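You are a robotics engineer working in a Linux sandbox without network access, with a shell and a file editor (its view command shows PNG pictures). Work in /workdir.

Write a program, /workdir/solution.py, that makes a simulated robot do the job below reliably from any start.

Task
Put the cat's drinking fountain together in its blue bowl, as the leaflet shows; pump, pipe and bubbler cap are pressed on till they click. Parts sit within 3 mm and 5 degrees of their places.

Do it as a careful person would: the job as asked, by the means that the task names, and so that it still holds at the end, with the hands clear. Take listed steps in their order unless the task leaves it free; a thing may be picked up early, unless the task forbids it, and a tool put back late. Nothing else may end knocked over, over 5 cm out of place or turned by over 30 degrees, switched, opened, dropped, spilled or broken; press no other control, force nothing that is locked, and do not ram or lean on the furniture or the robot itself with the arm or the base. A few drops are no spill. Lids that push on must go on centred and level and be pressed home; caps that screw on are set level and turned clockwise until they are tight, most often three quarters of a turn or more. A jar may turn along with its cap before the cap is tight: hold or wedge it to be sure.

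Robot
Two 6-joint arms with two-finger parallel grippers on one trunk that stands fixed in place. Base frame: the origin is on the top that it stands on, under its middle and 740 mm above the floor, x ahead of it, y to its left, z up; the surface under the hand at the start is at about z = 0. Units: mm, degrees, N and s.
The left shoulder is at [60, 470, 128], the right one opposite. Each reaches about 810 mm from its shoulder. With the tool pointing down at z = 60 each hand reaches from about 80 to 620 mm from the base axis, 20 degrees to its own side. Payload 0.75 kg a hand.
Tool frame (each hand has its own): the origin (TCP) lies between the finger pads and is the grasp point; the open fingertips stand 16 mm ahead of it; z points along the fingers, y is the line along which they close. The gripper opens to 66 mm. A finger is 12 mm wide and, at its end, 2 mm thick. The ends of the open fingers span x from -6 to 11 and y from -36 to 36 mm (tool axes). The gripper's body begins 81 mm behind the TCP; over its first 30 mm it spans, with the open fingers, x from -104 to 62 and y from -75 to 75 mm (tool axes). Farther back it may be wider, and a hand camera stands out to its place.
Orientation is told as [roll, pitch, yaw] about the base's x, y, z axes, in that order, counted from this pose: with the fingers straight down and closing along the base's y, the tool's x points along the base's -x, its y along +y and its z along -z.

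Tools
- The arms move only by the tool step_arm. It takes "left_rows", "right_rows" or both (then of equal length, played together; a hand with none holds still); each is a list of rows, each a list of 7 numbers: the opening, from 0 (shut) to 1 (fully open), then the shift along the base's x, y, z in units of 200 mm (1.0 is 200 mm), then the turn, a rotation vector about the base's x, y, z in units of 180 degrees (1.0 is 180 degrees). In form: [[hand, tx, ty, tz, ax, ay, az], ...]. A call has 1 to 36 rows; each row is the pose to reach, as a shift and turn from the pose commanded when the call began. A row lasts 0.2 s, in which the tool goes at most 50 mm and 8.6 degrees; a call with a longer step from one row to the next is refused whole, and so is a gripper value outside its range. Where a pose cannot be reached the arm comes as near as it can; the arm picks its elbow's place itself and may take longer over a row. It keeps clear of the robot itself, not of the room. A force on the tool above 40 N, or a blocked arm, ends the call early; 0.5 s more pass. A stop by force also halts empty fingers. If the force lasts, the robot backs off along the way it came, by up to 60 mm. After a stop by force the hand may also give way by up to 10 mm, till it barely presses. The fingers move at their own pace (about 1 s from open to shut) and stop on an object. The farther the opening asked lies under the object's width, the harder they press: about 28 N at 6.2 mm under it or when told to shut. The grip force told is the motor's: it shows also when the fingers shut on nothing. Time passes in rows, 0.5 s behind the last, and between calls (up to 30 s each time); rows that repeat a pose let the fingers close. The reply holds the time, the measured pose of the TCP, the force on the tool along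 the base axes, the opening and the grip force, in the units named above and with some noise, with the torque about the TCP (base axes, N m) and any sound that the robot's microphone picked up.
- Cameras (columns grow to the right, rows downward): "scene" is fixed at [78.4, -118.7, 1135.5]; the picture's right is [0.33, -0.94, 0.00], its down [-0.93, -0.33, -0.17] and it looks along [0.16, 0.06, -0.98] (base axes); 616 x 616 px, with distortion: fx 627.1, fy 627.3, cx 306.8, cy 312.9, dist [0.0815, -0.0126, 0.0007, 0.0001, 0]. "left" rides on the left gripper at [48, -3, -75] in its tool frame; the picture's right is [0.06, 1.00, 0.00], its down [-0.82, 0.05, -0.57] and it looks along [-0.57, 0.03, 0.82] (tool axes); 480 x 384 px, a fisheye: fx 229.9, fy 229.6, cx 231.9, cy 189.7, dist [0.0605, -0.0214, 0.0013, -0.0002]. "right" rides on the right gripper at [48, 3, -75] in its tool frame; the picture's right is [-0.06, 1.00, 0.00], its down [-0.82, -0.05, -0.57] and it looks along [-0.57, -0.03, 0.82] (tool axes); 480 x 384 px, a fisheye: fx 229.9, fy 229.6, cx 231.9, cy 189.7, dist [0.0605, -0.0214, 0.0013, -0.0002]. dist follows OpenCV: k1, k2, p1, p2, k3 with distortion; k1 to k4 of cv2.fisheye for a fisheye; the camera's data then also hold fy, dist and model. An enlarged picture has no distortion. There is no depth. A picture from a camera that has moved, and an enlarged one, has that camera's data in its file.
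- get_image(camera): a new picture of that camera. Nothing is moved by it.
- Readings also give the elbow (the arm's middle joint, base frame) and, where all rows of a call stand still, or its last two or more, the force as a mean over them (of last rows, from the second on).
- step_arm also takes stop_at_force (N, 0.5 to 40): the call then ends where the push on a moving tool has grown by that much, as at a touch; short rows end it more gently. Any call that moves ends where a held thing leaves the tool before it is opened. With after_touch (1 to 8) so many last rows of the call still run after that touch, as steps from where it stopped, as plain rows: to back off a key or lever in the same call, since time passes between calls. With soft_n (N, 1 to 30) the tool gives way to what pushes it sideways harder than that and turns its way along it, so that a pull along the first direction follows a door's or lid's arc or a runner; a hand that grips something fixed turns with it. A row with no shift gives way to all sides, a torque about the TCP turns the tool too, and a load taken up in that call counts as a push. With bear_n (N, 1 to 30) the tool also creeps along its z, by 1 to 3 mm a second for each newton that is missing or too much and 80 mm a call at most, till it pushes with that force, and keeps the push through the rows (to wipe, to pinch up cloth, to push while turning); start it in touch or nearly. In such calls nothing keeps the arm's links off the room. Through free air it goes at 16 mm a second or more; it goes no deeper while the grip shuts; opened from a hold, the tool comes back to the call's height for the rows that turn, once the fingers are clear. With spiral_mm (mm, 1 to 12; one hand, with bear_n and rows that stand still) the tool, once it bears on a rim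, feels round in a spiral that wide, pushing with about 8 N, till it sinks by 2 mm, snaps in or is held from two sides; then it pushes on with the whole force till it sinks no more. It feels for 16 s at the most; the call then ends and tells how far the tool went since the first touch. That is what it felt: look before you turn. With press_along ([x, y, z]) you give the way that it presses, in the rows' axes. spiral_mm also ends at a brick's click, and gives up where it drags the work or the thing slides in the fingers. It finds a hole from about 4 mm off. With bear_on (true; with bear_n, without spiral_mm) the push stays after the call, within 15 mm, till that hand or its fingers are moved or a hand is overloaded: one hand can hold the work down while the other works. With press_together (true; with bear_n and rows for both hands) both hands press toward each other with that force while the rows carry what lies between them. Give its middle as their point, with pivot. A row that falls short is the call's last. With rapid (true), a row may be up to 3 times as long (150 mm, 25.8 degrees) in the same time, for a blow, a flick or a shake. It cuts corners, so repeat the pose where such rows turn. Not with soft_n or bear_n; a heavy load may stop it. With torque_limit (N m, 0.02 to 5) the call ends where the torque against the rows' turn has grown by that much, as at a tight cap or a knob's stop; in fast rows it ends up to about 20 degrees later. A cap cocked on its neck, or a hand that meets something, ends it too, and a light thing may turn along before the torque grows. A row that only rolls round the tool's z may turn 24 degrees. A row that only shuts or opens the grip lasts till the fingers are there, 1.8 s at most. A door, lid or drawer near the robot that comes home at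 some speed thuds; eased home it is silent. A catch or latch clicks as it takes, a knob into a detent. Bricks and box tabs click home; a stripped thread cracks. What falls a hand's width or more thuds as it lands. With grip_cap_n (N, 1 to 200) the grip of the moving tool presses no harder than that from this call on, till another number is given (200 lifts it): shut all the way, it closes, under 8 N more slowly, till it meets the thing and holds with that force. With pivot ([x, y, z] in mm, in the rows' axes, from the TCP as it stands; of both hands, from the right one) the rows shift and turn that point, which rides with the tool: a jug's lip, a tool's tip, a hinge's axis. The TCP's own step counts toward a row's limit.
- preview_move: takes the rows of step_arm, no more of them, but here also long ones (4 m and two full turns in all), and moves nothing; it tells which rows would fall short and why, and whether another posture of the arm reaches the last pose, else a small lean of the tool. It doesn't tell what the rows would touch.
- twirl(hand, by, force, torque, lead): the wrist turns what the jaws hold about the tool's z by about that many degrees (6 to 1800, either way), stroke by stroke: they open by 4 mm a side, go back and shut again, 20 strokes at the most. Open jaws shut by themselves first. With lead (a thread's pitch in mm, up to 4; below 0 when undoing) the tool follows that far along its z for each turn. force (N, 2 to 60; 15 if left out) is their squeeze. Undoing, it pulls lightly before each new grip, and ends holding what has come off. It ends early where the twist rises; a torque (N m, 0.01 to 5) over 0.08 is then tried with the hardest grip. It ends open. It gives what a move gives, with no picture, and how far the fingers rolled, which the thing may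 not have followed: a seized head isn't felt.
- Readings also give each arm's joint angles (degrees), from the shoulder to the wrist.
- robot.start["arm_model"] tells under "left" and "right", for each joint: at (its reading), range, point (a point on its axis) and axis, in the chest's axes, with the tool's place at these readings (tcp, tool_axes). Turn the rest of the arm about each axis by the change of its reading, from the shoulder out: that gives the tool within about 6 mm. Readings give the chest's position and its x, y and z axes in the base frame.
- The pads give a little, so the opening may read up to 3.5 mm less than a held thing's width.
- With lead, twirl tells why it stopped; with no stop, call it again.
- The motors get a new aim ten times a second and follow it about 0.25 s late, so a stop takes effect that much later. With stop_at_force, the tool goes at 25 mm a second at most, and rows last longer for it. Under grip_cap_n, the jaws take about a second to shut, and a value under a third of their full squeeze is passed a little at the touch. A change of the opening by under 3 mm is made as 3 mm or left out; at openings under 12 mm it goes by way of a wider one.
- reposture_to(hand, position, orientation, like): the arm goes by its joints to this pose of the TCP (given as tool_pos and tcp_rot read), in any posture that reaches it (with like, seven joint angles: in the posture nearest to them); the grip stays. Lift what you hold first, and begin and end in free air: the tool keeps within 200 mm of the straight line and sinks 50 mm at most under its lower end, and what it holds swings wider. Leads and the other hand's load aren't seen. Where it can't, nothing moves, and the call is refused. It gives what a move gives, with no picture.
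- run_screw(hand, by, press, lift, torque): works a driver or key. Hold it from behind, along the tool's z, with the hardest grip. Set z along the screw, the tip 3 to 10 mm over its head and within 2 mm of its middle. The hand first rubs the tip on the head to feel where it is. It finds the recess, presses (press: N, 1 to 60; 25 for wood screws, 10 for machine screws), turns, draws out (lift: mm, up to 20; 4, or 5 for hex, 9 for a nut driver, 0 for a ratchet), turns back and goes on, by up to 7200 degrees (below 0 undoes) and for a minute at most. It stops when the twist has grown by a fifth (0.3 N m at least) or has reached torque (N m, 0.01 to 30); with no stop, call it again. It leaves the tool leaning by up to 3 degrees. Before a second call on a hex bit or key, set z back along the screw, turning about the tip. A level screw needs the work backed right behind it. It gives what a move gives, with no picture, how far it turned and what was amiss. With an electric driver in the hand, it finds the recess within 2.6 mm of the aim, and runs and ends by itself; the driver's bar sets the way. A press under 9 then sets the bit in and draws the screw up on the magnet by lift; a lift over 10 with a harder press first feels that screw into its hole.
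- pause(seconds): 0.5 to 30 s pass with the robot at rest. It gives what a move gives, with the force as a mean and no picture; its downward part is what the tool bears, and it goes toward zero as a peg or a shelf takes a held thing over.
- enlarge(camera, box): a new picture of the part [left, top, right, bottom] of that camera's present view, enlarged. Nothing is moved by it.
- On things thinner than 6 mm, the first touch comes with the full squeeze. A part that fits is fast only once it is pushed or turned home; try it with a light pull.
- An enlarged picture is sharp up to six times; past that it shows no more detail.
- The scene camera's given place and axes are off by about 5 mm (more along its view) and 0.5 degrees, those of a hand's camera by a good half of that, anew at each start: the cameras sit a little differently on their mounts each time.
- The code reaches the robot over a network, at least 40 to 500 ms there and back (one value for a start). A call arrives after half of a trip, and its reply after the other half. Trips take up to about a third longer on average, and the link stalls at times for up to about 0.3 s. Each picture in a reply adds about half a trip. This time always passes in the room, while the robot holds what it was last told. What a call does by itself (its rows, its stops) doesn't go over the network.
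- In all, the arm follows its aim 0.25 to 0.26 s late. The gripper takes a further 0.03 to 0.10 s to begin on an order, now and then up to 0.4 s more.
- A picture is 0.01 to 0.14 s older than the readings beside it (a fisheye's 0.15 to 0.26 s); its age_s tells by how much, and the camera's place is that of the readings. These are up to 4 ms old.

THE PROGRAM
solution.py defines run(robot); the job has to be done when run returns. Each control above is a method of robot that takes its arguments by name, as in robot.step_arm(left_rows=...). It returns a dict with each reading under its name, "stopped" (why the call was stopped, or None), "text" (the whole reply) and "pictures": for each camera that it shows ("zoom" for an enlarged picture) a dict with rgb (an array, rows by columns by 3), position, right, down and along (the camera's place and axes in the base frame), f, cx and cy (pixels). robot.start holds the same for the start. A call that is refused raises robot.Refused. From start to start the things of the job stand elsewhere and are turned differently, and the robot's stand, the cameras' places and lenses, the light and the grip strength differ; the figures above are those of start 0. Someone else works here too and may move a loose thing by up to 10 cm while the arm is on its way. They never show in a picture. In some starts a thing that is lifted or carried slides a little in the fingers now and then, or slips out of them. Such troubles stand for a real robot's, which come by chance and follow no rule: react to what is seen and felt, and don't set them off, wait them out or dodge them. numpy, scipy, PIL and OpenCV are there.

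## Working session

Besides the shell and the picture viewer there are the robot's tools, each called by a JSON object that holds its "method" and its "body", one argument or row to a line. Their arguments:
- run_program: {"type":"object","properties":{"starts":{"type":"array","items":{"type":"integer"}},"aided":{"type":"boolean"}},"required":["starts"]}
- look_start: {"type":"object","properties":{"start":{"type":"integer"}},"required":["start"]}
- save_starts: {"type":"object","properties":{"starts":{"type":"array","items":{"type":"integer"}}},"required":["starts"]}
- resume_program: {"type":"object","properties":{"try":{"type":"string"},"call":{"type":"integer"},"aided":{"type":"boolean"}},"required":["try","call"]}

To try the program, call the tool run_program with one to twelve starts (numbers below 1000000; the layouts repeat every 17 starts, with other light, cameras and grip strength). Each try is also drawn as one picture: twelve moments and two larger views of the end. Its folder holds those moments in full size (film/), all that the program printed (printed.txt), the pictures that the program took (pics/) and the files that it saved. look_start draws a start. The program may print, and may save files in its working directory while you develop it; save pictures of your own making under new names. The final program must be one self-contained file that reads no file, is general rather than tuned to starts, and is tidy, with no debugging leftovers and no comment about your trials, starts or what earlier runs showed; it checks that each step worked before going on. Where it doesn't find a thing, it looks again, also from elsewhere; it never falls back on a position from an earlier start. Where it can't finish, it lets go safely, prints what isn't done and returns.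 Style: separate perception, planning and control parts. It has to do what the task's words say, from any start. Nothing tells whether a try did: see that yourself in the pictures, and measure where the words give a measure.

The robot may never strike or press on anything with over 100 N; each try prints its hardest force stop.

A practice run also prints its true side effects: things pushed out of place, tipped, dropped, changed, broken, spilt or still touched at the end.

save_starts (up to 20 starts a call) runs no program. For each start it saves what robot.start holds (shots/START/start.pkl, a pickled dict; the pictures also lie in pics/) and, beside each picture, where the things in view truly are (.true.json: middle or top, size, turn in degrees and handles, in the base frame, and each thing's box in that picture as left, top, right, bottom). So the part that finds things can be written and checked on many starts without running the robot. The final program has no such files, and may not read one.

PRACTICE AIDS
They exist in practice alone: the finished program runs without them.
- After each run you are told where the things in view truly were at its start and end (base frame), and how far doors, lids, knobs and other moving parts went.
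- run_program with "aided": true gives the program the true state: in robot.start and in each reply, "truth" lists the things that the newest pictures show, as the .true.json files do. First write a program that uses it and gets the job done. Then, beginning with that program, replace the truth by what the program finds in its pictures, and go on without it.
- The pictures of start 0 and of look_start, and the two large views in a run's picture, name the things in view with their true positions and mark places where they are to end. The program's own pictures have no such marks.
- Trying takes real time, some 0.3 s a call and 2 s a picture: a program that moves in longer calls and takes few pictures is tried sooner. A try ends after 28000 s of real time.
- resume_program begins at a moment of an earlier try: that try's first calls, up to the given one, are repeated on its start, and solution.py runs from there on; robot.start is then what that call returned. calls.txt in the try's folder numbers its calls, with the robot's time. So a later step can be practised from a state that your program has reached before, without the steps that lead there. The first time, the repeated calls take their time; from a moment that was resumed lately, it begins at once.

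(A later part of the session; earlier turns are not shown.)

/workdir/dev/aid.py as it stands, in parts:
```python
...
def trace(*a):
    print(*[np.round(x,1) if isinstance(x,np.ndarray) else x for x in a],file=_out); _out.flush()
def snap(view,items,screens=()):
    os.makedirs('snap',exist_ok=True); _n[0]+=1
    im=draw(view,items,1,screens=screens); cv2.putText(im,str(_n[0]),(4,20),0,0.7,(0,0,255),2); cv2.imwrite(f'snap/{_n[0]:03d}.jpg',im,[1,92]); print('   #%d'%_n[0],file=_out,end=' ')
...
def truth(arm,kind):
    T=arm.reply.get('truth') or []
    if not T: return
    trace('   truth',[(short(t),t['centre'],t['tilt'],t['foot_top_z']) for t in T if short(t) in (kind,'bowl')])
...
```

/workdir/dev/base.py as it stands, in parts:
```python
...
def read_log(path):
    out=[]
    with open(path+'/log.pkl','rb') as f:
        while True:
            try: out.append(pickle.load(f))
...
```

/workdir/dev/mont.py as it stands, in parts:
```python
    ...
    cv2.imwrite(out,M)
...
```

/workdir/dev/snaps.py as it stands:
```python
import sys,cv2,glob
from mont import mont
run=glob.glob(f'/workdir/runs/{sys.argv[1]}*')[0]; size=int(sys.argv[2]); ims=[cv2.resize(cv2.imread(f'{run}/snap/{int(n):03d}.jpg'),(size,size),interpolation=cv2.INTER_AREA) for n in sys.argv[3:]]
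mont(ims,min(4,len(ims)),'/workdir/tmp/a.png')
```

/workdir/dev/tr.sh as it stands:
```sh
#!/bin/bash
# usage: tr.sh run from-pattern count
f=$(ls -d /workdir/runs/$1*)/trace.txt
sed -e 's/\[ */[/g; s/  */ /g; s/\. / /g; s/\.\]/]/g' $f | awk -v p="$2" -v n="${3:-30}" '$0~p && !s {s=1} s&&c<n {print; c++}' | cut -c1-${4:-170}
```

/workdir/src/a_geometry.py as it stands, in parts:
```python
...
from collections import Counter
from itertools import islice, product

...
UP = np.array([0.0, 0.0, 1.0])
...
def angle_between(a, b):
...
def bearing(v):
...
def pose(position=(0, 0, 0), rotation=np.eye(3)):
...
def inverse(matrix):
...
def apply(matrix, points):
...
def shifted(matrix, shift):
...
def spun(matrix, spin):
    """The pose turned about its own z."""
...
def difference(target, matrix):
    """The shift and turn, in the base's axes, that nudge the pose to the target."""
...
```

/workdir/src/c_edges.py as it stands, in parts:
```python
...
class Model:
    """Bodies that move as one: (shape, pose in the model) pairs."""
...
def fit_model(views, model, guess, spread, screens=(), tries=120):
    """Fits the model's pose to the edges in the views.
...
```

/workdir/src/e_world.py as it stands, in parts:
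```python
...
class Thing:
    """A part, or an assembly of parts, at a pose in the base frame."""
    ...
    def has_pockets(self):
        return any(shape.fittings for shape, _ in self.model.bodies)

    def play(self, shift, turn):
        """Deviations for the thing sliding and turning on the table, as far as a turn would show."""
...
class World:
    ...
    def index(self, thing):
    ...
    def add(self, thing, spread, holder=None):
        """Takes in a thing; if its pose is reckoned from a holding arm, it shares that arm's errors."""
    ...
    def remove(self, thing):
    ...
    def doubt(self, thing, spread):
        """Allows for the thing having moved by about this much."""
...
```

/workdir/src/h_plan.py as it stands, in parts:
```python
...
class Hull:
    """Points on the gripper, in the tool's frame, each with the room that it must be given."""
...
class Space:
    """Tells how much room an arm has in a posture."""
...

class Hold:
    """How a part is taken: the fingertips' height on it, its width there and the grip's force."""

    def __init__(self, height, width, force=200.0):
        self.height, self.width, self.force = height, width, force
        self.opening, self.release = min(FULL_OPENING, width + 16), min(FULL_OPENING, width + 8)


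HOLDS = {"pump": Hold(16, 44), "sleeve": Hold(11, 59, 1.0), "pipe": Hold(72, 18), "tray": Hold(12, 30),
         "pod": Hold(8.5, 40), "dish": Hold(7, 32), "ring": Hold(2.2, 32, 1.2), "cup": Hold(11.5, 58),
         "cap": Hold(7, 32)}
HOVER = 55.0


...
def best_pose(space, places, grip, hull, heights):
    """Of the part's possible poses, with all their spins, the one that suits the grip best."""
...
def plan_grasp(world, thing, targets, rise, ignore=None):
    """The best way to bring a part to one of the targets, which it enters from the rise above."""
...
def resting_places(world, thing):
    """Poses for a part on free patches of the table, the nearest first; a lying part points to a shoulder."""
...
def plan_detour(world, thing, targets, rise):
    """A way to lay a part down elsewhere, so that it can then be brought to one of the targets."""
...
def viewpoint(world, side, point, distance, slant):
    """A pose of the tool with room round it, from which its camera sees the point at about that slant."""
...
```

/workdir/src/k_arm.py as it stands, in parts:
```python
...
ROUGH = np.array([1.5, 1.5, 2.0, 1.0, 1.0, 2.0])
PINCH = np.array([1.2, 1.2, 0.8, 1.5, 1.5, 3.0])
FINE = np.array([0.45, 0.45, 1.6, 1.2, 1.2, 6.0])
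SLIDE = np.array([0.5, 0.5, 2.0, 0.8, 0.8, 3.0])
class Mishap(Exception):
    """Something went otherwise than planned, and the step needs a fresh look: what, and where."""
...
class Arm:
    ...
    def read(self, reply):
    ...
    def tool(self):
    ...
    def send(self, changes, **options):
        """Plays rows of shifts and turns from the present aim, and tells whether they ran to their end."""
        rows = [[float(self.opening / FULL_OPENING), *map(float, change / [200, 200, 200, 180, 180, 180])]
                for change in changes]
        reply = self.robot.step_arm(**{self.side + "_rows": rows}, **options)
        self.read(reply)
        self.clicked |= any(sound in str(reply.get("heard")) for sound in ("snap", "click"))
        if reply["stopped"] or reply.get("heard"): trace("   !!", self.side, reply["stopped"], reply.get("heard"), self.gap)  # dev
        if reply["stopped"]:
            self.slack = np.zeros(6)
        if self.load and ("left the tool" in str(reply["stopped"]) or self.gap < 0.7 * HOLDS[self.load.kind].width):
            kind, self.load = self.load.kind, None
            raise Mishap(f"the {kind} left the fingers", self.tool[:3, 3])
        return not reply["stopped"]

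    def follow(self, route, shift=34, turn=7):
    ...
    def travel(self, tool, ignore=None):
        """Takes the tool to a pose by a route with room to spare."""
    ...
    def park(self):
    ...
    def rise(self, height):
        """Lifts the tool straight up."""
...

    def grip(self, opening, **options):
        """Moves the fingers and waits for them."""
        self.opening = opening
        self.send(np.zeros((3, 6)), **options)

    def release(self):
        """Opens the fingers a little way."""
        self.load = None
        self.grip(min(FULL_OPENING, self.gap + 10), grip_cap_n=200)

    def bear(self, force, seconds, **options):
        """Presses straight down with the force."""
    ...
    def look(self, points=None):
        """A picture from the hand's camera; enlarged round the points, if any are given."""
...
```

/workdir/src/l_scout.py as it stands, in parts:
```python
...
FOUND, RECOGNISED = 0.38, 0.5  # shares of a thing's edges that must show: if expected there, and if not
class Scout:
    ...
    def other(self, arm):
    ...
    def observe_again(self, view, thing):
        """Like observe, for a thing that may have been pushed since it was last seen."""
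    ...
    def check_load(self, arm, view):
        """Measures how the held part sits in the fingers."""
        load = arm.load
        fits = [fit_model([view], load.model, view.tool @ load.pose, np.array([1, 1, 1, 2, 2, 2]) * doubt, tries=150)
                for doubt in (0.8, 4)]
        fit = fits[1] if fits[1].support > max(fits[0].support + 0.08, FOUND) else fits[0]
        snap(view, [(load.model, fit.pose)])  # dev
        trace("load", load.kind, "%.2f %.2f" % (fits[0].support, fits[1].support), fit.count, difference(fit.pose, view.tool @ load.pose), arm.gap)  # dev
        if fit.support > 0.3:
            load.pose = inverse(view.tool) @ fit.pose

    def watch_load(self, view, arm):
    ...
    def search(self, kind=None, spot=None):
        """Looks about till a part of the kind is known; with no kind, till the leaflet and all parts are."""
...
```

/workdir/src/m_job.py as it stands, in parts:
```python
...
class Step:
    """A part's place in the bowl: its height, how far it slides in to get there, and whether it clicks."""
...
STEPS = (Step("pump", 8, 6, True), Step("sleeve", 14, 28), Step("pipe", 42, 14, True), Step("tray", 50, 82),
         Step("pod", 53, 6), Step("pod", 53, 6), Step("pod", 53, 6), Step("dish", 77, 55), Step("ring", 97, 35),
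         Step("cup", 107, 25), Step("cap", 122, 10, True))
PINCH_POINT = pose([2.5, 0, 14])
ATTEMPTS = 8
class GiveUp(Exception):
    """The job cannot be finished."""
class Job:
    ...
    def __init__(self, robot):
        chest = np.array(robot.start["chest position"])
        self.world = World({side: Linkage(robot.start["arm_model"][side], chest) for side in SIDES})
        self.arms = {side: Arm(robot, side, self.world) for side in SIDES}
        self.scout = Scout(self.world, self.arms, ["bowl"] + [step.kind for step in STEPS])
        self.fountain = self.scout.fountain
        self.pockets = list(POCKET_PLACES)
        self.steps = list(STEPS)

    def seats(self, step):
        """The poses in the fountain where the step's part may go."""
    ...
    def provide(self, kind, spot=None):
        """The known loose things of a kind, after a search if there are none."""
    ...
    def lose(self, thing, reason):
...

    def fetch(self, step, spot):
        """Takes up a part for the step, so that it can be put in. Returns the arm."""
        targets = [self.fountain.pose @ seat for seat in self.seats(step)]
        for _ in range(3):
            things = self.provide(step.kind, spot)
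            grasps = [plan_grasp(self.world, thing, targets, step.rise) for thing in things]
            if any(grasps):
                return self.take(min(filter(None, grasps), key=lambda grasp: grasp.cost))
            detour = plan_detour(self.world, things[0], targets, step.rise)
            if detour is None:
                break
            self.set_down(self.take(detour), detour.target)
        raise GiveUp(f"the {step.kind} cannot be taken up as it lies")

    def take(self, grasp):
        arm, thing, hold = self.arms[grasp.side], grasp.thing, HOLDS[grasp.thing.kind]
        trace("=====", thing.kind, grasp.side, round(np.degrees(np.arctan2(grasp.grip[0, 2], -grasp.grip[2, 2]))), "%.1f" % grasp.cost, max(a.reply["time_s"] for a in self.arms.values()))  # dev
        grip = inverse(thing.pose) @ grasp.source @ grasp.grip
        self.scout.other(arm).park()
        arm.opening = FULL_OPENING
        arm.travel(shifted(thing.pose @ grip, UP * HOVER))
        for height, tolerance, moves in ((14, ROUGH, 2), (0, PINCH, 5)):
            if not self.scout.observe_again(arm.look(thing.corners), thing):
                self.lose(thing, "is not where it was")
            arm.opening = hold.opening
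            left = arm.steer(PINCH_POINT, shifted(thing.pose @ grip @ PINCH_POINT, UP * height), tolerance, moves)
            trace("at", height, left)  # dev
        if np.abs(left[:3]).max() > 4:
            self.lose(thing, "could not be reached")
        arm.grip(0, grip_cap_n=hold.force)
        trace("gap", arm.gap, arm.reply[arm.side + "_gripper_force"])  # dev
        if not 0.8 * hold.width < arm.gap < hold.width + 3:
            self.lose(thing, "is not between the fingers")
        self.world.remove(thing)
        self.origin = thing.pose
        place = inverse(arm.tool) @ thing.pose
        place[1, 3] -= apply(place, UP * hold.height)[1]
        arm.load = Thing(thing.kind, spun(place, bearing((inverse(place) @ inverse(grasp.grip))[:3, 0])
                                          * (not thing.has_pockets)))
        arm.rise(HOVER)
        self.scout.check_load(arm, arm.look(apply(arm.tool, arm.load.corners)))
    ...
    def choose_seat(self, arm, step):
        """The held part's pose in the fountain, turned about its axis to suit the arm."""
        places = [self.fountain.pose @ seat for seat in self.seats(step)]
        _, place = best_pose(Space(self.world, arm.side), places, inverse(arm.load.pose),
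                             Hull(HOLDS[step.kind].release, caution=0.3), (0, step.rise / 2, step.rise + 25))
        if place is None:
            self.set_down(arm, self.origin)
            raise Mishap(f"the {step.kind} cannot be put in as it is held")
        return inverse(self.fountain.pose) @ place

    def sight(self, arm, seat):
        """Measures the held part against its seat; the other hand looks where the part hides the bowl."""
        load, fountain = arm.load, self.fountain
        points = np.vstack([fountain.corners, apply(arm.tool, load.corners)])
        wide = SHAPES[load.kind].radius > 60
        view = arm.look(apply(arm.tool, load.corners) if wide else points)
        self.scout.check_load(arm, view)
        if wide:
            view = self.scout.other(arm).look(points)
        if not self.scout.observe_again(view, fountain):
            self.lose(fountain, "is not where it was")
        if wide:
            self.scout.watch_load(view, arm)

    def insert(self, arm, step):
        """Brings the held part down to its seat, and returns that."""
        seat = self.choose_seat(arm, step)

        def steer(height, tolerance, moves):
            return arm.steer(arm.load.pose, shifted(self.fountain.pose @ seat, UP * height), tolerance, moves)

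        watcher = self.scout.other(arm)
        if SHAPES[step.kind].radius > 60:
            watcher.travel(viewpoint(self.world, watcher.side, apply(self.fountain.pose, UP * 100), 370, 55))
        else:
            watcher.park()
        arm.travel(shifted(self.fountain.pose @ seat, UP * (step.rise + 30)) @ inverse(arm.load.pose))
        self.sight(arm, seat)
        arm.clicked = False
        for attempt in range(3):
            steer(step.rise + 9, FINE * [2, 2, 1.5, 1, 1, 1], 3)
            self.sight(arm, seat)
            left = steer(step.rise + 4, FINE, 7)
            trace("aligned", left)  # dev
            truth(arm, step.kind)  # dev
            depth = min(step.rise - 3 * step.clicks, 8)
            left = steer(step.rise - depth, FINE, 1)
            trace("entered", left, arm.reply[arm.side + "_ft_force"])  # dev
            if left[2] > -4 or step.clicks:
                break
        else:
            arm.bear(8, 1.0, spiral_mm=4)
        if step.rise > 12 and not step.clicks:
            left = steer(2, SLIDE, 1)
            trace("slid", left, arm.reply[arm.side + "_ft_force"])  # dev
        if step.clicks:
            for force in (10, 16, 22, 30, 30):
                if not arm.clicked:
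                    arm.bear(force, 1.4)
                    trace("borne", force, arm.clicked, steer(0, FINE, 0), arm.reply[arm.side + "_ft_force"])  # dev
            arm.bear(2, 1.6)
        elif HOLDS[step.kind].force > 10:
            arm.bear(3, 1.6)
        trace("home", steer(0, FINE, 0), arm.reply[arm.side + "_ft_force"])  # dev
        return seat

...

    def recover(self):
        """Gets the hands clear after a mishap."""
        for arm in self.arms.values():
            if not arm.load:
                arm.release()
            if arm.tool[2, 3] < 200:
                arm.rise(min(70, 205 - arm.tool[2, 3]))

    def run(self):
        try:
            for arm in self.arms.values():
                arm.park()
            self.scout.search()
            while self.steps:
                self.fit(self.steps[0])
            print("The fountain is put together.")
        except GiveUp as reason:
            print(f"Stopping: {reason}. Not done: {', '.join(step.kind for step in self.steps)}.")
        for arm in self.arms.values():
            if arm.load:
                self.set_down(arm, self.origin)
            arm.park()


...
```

```bash
cd /workdir; dev/tr.sh 011_start38 "== pump" 900 | grep "==\|!!\|MISHAP\|borne\|FOUND\|set down\|inspect\|aligned" | head -90; dev/tr.sh 011_start38 "== ring" 22
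```

```text
===== pump left 0 0.0 34.3
aligned [0.2 0.4 -0.5 0.4 0.6 2.4]
borne 10 False [-0.3 0.9 -1.5 0.2 0.5 2.9] [-3.0, 4.8, 13.2]
borne 16 False [-0.4 1 -1.4 0.2 0.5 2.9] [-2.5, 5.9, 17.8]
 !! left None snap 42.6
borne 22 True [-0.1 0.8 -0.5 0.4 0.6 3 ] [-4.7, 9.5, 22.2]
 #62 inspect ['0.71', '0.71', '0.71'] 193 [-0.2 0.2 0.8 -0.1 0 0 ]
===== sleeve left 0 0.0 73.3
aligned [-0.1 -0.4 -0.6 -1.1 -1.4 -2.3]
 #71 inspect ['0.88', '0.88', '0.41'] 151 [0.1 -0.3 0.4 -0.2 -0.2 -0 ]
===== pipe left -90 0.3 105.8
set down [-0.6 -0.1 -0.4 -0.1 -0.3 -0.7]
===== pipe left -75 3.0 131.1
aligned [0.4 -0.1 1 -0.3 -0.7 -0.7]
borne 10 False [-1.5 1 -1.9 0.3 0.6 -1.2] [-2.6, 2.4, 10.6]
 !! left None snap 16.8
borne 16 True [-3.4 1.4 -0.8 0.5 1.5 -1.2] [-4.2, 5.3, 15.2]
 #84 inspect ['0.83', '0.83', '0.59'] 164 [-0.3 0.4 1.2 -0.3 -0.1 0 ]
===== tray left 6 0.1 173.2
 !! left stopped in row 6 (left hand): the held thing left the tool; the commanded pose is now the measured one None 0.0
MISHAP ('the tray left the fingers', array([248.31, 367.12, 82.4 ]))
FOUND tray True [246.3 366.7 -0 ]
===== tray left 6 0.2 196.1
aligned [0.3 -0.2 0 -1.2 -0.6 -0.2]
 #107 inspect ['0.67', '0.66', '0.16'] 1230 [-0 0.1 -0.1 -0.1 -0 0 ]
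===== pod left 0 1.7 242.7
aligned [0.1 0.1 0.9 -1.2 0.2 -1.4]
 #116 inspect ['0.82', '0.82', '0.82'] 207 [0.1 -0.2 0.5 -0.2 -0 0 ]
===== pod right 0 1.7 283.5
aligned [0.1 -0.2 -0.9 0.4 0.8 -0.7]
 #125 inspect ['0.74', '0.74', '0.75'] 219 [0.2 0.4 1 -0.4 0.1 0 ]
===== pod right -18 3.5 321.7
aligned [0 0.3 0.9 -0 0.3 1.8]
 #134 inspect ['0.76', '0.76', '0.75'] 121 [0.2 0.1 0.4 -0.2 0.2 0 ]
===== dish right 12 1.1 368.4
MISHAP ('the dish is not where it was', array([350.71, -379.66, 0.05]))
FOUND dish True [295.7 -430.2 0 ]
===== dish right 12 1.2 380.6
aligned [-0.4 -0.8 -0.7 0.7 -0.6 0.4]
 #173 inspect ['0.76', '0.75', '0.15'] 584 [0.1 0.4 -1 -0 -0.1 -0 ]
===== ring left 6 0.7 436.1
aligned [0.3 -0.3 0.5 -0.2 -0.5 -1.2]
 !! left stopped in row 4 (left hand): the held thing left the tool; the commanded pose is now the measured one None 27.5
MISHAP ('the ring left the fingers', array([303.31, 28.61, 125.06]))
===== ring left 6 0.7 436.1
travel right 2 [-0.1 -0.3 0.9 -0 0.3 -0.3]
travel left 2 [0.3 0.7 1.3 -0.5 -0.2 0.9]
 #174 fit ring 0.51 659 [-0.1 0.5 0.2 -0.4 -0.3 0 ] [231.3 183.3 0.2]
at 14 [-0.5 1.4 -1.6 0.1 0.1 -0.4]
 #175 fit ring 0.48 758 [0.1 -0 0.4 -0.2 -0.1 -0 ] [231.4 183.2 0.5]
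at 0 [0.5 0.1 -0.7 -1.3 -0.6 0.4]
gap 30.2 1.4
 #176 load ring 0.39 0.39 654 [0.2 0.2 -0.5 -0.6 -0.3 0 ] 30.2
travel left 3 [-0.8 -1.5 -0.1 0.2 0.2 0 ]
 #177 load ring 0.64 0.64 244 [0.1 -0.3 -0.5 -0.4 -0.3 -0 ] 30.2
 #178 fit bowl 0.66 463 [0 0.5 -2 -0.1 -0.2 -0 ] [302.8 30.8 -1.9]
 #179 load ring 0.63 0.63 218 [0 -0.1 -0.2 -0.2 0.1 -0 ] 30.2
 #180 fit bowl 0.71 455 [0.6 -0.1 -1.6 -0 -0 0 ] [303.1 30.9 -1.6]
aligned [0.3 -0.3 0.5 -0.2 -0.5 -1.2]
 truth [('bowl', [305.0, 30.0, 40.0], 0, [0.0, 80.0]), ('ring', [305.0, 32.0, 141.0], 2, [135.0, 146.0])]
entered [1.2 -0.3 -0.1 -1.4 -1.3 -0.7] [-2.2, 3.4, 2.7]
 !! left stopped in row 4 (left hand): the held thing left the tool; the commanded pose is now the measured one None 27.5
MISHAP ('the ring left the fingers', array([303.31, 28.61, 125.06]))
travel left 2 [0.8 0.2 3.2 -0.5 -0.2 0.2]
 #181 fit bowl 0.71 383 [-0.6 -0.1 -1.8 -0 0 0 ] [302.3 31.1 -1.8]
 #182 fit cup 0.61 96 [-0.3 -0.7 -1.5 0 -0 -0 ] [452.3 -181 -1.5]
```

```bash
cd /workdir/dev; cat > t17.py <<'E'
from lib import *
for run in ('011_start34','011_start36','011_start38'):
    L=read_log('../runs/'+run); last={}; out=[]
    for n,k,r in L[1:]:
        if n!='step_arm': continue
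        for s in SIDES:
            if s+'_rows' in k:
                o=k[s+'_rows'][-1][0]*66
                if last.get(s)!=o and 0<o<66: out.append('%s%.1f>%.1f/%.1f'%(s[0],o,r[s+'_finger_gap'],r[s+'_gripper_force']))
                last[s]=o
    print(run,' '.join(out))
E
OMP_NUM_THREADS=1 python t17.py; python snaps.py 011_start34 380 150 151 154 158 159 161 168 203
```

```text
011_start34 l60.0>60.1/0.0 l52.5>52.3/0.0 l55.6>55.4/0.1 l34.0>33.9/0.0 l26.8>26.9/0.1 l46.0>45.6/0.1 l39.2>39.0/0.0 r56.0>56.2/0.1 r48.2>48.4/0.1 l56.0>56.2/0.2 l48.2>48.0/0.0 r56.0>56.2/0.1 r48.2>48.0/0.1 r48.0>48.0/0.0 r40.8>41.0/0.0 l48.0>48.0/0.0 l41.6>41.7/0.1 r65.4>65.5/0.0 r48.0>47.6/0.0 r40.8>41.0/0.1
011_start36 r60.0>60.1/0.1 r52.4>52.3/0.0 l34.0>33.8/0.1 l26.9>26.8/0.1 l46.0>45.8/0.1 l38.9>39.0/0.0 l56.0>55.9/0.0 l48.2>48.4/0.1 r56.0>55.9/0.1 r48.2>48.1/0.0 r56.0>55.9/0.0 r48.2>48.4/0.1 r48.0>48.1/0.0 r41.2>41.1/0.0 r48.0>48.1/0.0 r40.9>40.8/0.1
011_start38 l60.0>60.0/0.0 l52.6>52.8/0.0 l34.0>33.9/0.0 l26.8>27.0/0.1 l34.0>33.9/0.2 l26.8>26.7/0.1 l46.0>45.8/0.1 l10.0>9.9/0.0 l46.0>45.8/0.1 l39.0>38.9/0.1 l56.0>56.0/0.0 l48.6>48.7/0.0 r56.0>56.0/0.1 r48.3>48.4/0.0 r56.0>56.0/0.1 r48.3>48.4/0.0 r48.0>48.1/0.1 r41.3>41.5/0.1 l48.0>47.6/0.1 l37.5>37.7/0.1
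```

View /workdir/tmp/a.png

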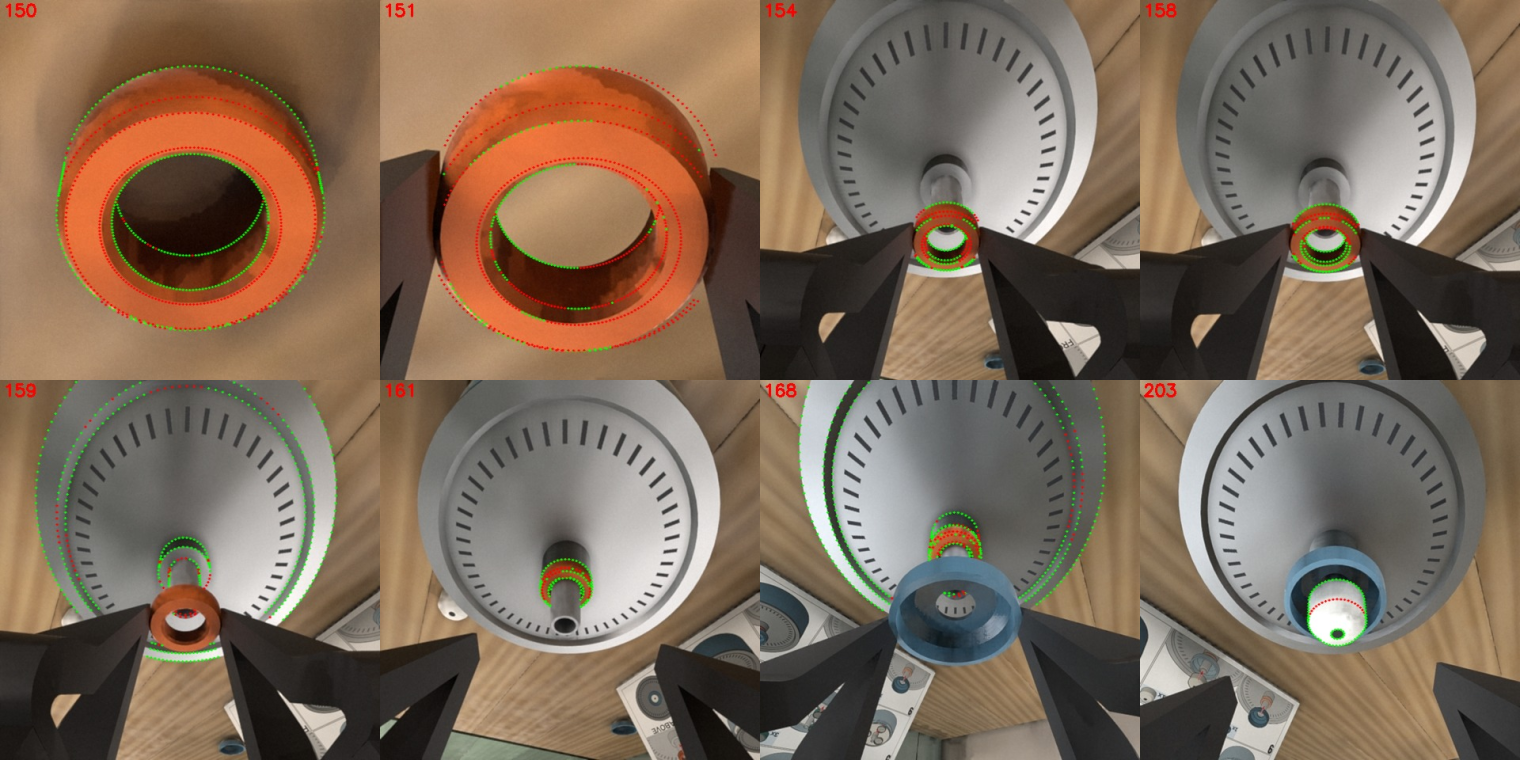

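```bash
cd /workdir; python - <<'E'
p='/workdir/src/h_plan.py'; s=open(p).read()
a=s.index('class Hold:'); b=s.index('HOVER = 55.0')
s=s[:a]+'''class Hold:
    """How a part is taken: the fingertips' height on it, its width there, and how far a soft one is pinched."""

    def __init__(self, height, width, pinch=None):
        self.height, self.width, self.soft = height, width, pinch is not None
        self.shut = width - pinch if self.soft else 0.0
        self.opening, self.release = min(FULL_OPENING, width + 16), min(FULL_OPENING, width + 8)


HOLDS = {"pump": Hold(16, 44), "sleeve": Hold(11, 59, 2.2), "pipe": Hold(72, 18), "tray": Hold(12, 30),
         "pod": Hold(8.5, 40), "dish": Hold(7, 32), "ring": Hold(2.8, 32, 1.2), "cup": Hold(11.5, 58),
         "cap": Hold(7, 32)}
'''+s[b:]
open(p,'w').write(s)

p='/workdir/src/e_world.py'; s=open(p).read()
s=s.replace('''        return any(shape.fittings for shape, _ in self.model.bodies)
''','''        shapes = [shape for shape, _ in self.model.bodies]
        return SHAPES["tray"] in shapes and SHAPES["dish"] not in shapes
''')
open(p,'w').write(s)

p='/workdir/src/k_arm.py'; s=open(p).read()
s=s.replace('''    def grip(self, opening, **options):''','''    def grip(self, opening):''')
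s=s.replace("self.send(np.zeros((3, 6)), **options)","self.send(np.zeros((3, 6)))")
s=s.replace("self.grip(min(FULL_OPENING, self.gap + 10), grip_cap_n=200)","self.grip(min(FULL_OPENING, self.gap + 9))")
open(p,'w').write(s)

p='/workdir/src/l_scout.py'; s=open(p).read()
s=s.replace('''        if fit.support > 0.3:
            load.pose = inverse(view.tool) @ fit.pose
''','''        if fit.support < 0.28 and HOLDS[load.kind].soft:
            arm.drop_load()
        if fit.support > 0.28:
            load.pose = inverse(view.tool) @ fit.pose
''')
open(p,'w').write(s)
p='/workdir/src/k_arm.py'; s=open(p).read()
s=s.replace('''            kind, self.load = self.load.kind, None
            raise Mishap(f"the {kind} left the fingers", self.tool[:3, 3])
        return not reply["stopped"]
''','''            self.drop_load()
        return not reply["stopped"]

    def drop_load(self):
        kind, self.load = self.load.kind, None
        raise Mishap(f"the {kind} left the fingers", self.tool[:3, 3])
''')
open(p,'w').write(s)

p='/workdir/src/m_job.py'; s=open(p).read()
s=s.replace('Step("dish", 77, 55), Step("ring", 97, 35),','Step("dish", 75, 57), Step("ring", 95, 37),').replace('Step("cup", 107, 25)','Step("cup", 105, 27)')
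s=s.replace('''        self.steps = list(STEPS)
''','''        self.steps = list(STEPS)
        self.delivery = None
''')
a=s.index('    def fetch('); b=s.index('    def sight(')
s=s[:a]+'''    def fetch(self, step, spot):
        """Takes up a part for the step, so that it can be put in. Returns the arm."""
        targets = [self.fountain.pose @ seat for seat in self.seats(step)]
        for _ in range(3):
            things = self.provide(step.kind, spot)
            grasps = [plan_grasp(self.world, thing, targets, step.rise) for thing in things]
            if any(grasps):
                return self.lift(self.take(min(filter(None, grasps), key=lambda grasp: grasp.cost)), step)
            detour = plan_detour(self.world, things[0], targets, step.rise)
            if detour is None:
                break
            self.set_down(self.lift(self.take(detour), step), [detour.target])
        raise GiveUp(f"the {step.kind} cannot be taken up as it lies")

    def take(self, grasp):
        """Closes the fingers on a part. Returns the arm."""
        arm, thing, hold = self.arms[grasp.side], grasp.thing, HOLDS[grasp.thing.kind]
        trace("=====", thing.kind, grasp.side, round(np.degrees(np.arctan2(grasp.grip[0, 2], -grasp.grip[2, 2]))), "%.1f" % grasp.cost, max(a.reply["time_s"] for a in self.arms.values()))  # dev
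        grip = inverse(thing.pose) @ grasp.source @ grasp.grip
        self.scout.other(arm).park()
        arm.opening = FULL_OPENING
        arm.travel(shifted(thing.pose @ grip, UP * HOVER))
        for height, tolerance, moves in ((14, ROUGH, 2), (0, PINCH, 5)):
            if not self.scout.observe_again(arm.look(thing.corners), thing):
                self.lose(thing, "is not where it was")
            arm.opening = hold.opening
            left = arm.steer(PINCH_POINT, shifted(thing.pose @ grip @ PINCH_POINT, UP * height), tolerance, moves)
            trace("at", height, left)  # dev
        if np.abs(left[:3]).max() > 4:
            self.lose(thing, "could not be reached")
        arm.grip(hold.shut)
        trace("gap", arm.gap, arm.reply[arm.side + "_gripper_force"])  # dev
        if not 0.8 * hold.width < arm.gap < hold.width + 3:
            self.lose(thing, "is not between the fingers")
        self.world.remove(thing)
        place = inverse(arm.tool) @ thing.pose
        place[1, 3] -= apply(place, UP * hold.height)[1]
        arm.load = Thing(thing.kind, place)
        return arm

    def lift(self, arm, step):
        """Lifts the held part clear of the table, or off the fountain, and checks that it came along."""
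        foot = apply(arm.tool, arm.load.pose[:3, 3])
        over_bowl = np.linalg.norm(foot[:2] - self.fountain.pose[:2, 3]) < SHAPES["bowl"].radius
        arm.rise(max(HOVER, over_bowl * (step.height + step.rise + 20 - foot[2])))
        self.scout.check_load(arm, arm.look(apply(arm.tool, arm.load.corners)))
        return arm

    def choose_pose(self, arm, places, rise):
        """Of the places, the one that suits the held part best, turned about its axis to suit the arm."""
        return best_pose(Space(self.world, arm.side), places, inverse(arm.load.pose),
                         Hull(HOLDS[arm.load.kind].release, caution=0.3), (0, rise / 2, rise + 25))[1]

    def set_down(self, arm, places=()):
        """Leaves the held part on the table, at one of the places or else on any free patch."""
        load = arm.load
        options = (self.choose_pose(arm, [place], 20)
                   for place in chain(places, resting_places(self.world, Thing(load.kind, arm.tool @ load.pose))))
        place = next((place for place in options if place is not None), None)
        if place is None:
            raise GiveUp(f"there is no room to set the {load.kind} down")
        arm.travel(shifted(place, UP * 35) @ inverse(load.pose))
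        arm.steer(load.pose, shifted(place, UP * 7), ROUGH, moves=2)
        left = arm.steer(load.pose, place, PINCH * [3, 3, 1, 1, 1, 2], moves=3)
        trace("set down", left)  # dev
        load.pose = shifted(place, -left[:3] * [1, 1, 0])
        self.world.add(load, load.play(3, 5) + [0, 0, 0.3, 0.2, 0.2, 0.01])
        arm.release()
        arm.rise(HOVER)
        if not self.scout.observe_again(arm.look(load.corners), load):
            self.lose(load, "did not stay where it was put")

    # ---- Putting a part in ----

'''+s[b:]
a=s.index('    def insert('); b=s.index('    def recover(')
s=s[:a]+'''    def insert(self, arm, step):
        """Carries the held part over its seat, lines it up, puts it in and lets go."""
        target = self.choose_pose(arm, [self.fountain.pose @ seat for seat in self.seats(step)], step.rise)
        if target is None:
            self.set_down(arm)
            raise Mishap(f"the {step.kind} cannot be put in as it is held")
        seat, watcher = inverse(self.fountain.pose) @ target, self.scout.other(arm)

        def steer(height, tolerance, moves):
            return arm.steer(arm.load.pose, shifted(self.fountain.pose @ seat, UP * height), tolerance, moves)

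        if SHAPES[step.kind].radius > 60:
            watcher.travel(viewpoint(self.world, watcher.side, apply(self.fountain.pose, UP * 100), 370, 55))
        else:
            watcher.park()
        arm.travel(shifted(target, UP * (step.rise + 30)) @ inverse(arm.load.pose))
        self.delivery, arm.clicked = (arm, seat), False
        self.sight(arm)
        for _ in range(3):
            steer(step.rise + 9, FINE * [2, 2, 1.5, 1, 1, 1], 3)
            self.sight(arm)
            left = steer(step.rise + 4, FINE, 7)
            trace("aligned", left)  # dev
            truth(arm, step.kind)  # dev
            left = steer(max(step.rise - 8, 3 * step.clicks), FINE, 1)
            trace("entered", left, arm.reply[arm.side + "_ft_force"], arm.gap)  # dev
            if left[2] > -4.5 or step.clicks:
                break
        else:
            arm.bear(8, 1.0, spiral_mm=4)
        if step.clicks:
            self.press_home(arm)
        elif HOLDS[step.kind].soft:
            steer(step.rise - 16, SLIDE, 1)
        else:
            if step.rise > 12:
                steer(2, SLIDE, 1)
            arm.bear(3, 1.6)
        trace("home", steer(0, FINE, 0), arm.reply[arm.side + "_ft_force"], arm.gap)  # dev
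        arm.release()
        arm.rise(step.rise + 25)

    def press_home(self, arm):
        """Presses harder and harder till the held part clicks, then eases off."""
        for force in (16, 24, 30, 30):
            if not arm.clicked:
                arm.bear(force, 1.4)
                trace("borne", force, arm.clicked, arm.reply[arm.side + "_ft_force"])  # dev
        arm.bear(2, 1.6)

    def inspect(self, arm, step, seat):
        """Looks at a seat from the side. Returns the pose in the fountain of the part at or over it, or None."""
        fountain, shape = self.fountain, SHAPES[step.kind]
        arm.opening = FULL_OPENING
        middle = apply(fountain.pose @ seat, UP * shape.height / 2)
        arm.travel(viewpoint(self.world, arm.side, middle, 170 + shape.radius, 26 if step.height < 60 else 42))
        fountain.model.bodies.append((shape, seat))
        view = arm.look(np.vstack([fountain.corners, middle + UP * (step.rise + shape.height)]))
        seen = self.scout.observe_again(view, fountain)
        fountain.model.bodies.pop()
        if not seen:
            self.lose(fountain, "is not where it was")
        part = Model([(shape, pose())])
        fits = [fit_model([view], part, shifted(fountain.pose @ seat, UP * height), spread,
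                          [(fountain.model, fountain.pose)], tries=150)
                for height, spread in ((1, [0.6, 0.6, 2.5, 1, 1, 3]), (step.rise / 2, [0.8, 0.8, step.rise / 3, 2, 2, 3]),
                                       (step.rise, [4, 4, 4, 9, 9, 3]))]
        fit = max(fits[1:], key=lambda fit: fit.support)
        fit = fit if fit.support > fits[0].support + 0.06 else fits[0]
        snap(view, [(part, fit.pose)], [(fountain.model, fountain.pose)])  # dev
        trace("inspect", ["%.2f" % f.support for f in fits], fit.count, difference(fit.pose, fountain.pose @ seat))  # dev
        truth(arm, step.kind)  # dev
        return inverse(fountain.pose) @ fit.pose if fit.support > FOUND + 0.05 else None

    def confirm(self, step):
        """Checks the part that was last left on the fountain. If it is not home, it counts as loose again."""
        arm, seat = self.delivery
        place = self.inspect(arm, step, seat)
        self.delivery = None
        if place is None:
            raise Mishap(f"the {step.kind} is not at its place", self.fountain.pose[:3, 3])
        offset, tilt = np.linalg.norm(place[:3, 3] - seat[:3, 3]), angle_between(place[:3, 2], UP)
        if offset > 2.8 + 1.5 * arm.clicked or tilt > 4.5 or step.clicks and not arm.clicked:
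            self.world.add(Thing(step.kind, self.fountain.pose @ place), [1, 1, 1, 2, 2, 1])
            raise Mishap(f"the {step.kind} is not home")
        if step.kind == "tray":
            self.fountain.pose = spun(self.fountain.pose, bearing(place[:3, 0]))
            self.world.doubt(self.fountain, [0, 0, 0, 0, 0, 2])
        if step.kind == "pod":
            self.pockets = [pocket for pocket in self.pockets if np.linalg.norm(pocket[:2] - seat[:2, 3]) > 10]
        self.fountain.model.bodies.append((SHAPES[step.kind], pose(seat[:3, 3])))
        self.scout.needed[step.kind] -= 1

    def fit(self, step):
        spot = None
        for _ in range(ATTEMPTS):
            try:
                self.provide("bowl", spot)
                holder = next((arm for arm in self.arms.values() if arm.load), None)
                if holder or not self.delivery:
                    self.insert(holder or self.fetch(step, spot), step)
                return self.confirm(step)
            except Mishap as mishap:
                print(f"Looking again: {mishap.args[0]}.")
                trace("MISHAP", mishap.args)  # dev
                spot = mishap.args[1]
                self.recover()
        raise GiveUp(f"the {step.kind} did not go in")

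'''+s[b:]
s=s.replace("    def sight(self, arm, seat):","    def sight(self, arm):")
s=s.replace("                self.fit(self.steps[0])\n","                self.fit(self.steps[0])\n                self.steps.pop(0)\n")
s=s.replace("self.set_down(arm, self.origin)","self.set_down(arm)")
open(p,'w').write(s)
p='/workdir/src/a_geometry.py'; s=open(p).read()
s=s.replace("import islice, product","import chain, islice, product")
open(p,'w').write(s)
E
cat > dev/sum.py <<'E'
import sys,glob,re
for d in sorted(glob.glob(f'/workdir/runs/{sys.argv[1]}*')):
    out=[]
    for l in open(d+'/trace.txt'):
        l=re.sub(r'\s+',' ',l).replace('[ ','[').replace('. ',' ').strip()
        if l.startswith('====='): a=l.split(); out.append('\n  %s %s%s'%(a[1],a[2][0],a[3]))
        for k in sys.argv[2:] or ['aligned','entered','MISHAP','!!','inspect']:
            m=re.search(k+r'(.*)',l)
            if m and not (k=='!!' and 'snap' in l):
                t=m.group(1)
                if k in('aligned','entered','home','at 0'): t=' '.join(re.search(r'\[(.*?)\]',t).group(1).split()[:3])
                if k=='inspect': s=re.findall(r'\[(.*?)\]',t); t=s[0].replace("'",'').replace('0.','.').replace(',','')+' z'+s[1].split()[2]
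                out.append('|'+k[:3]+' '+t[:60])
    print(d.split('/')[-1],' '.join(out))
E
```

```text
(no output)
```

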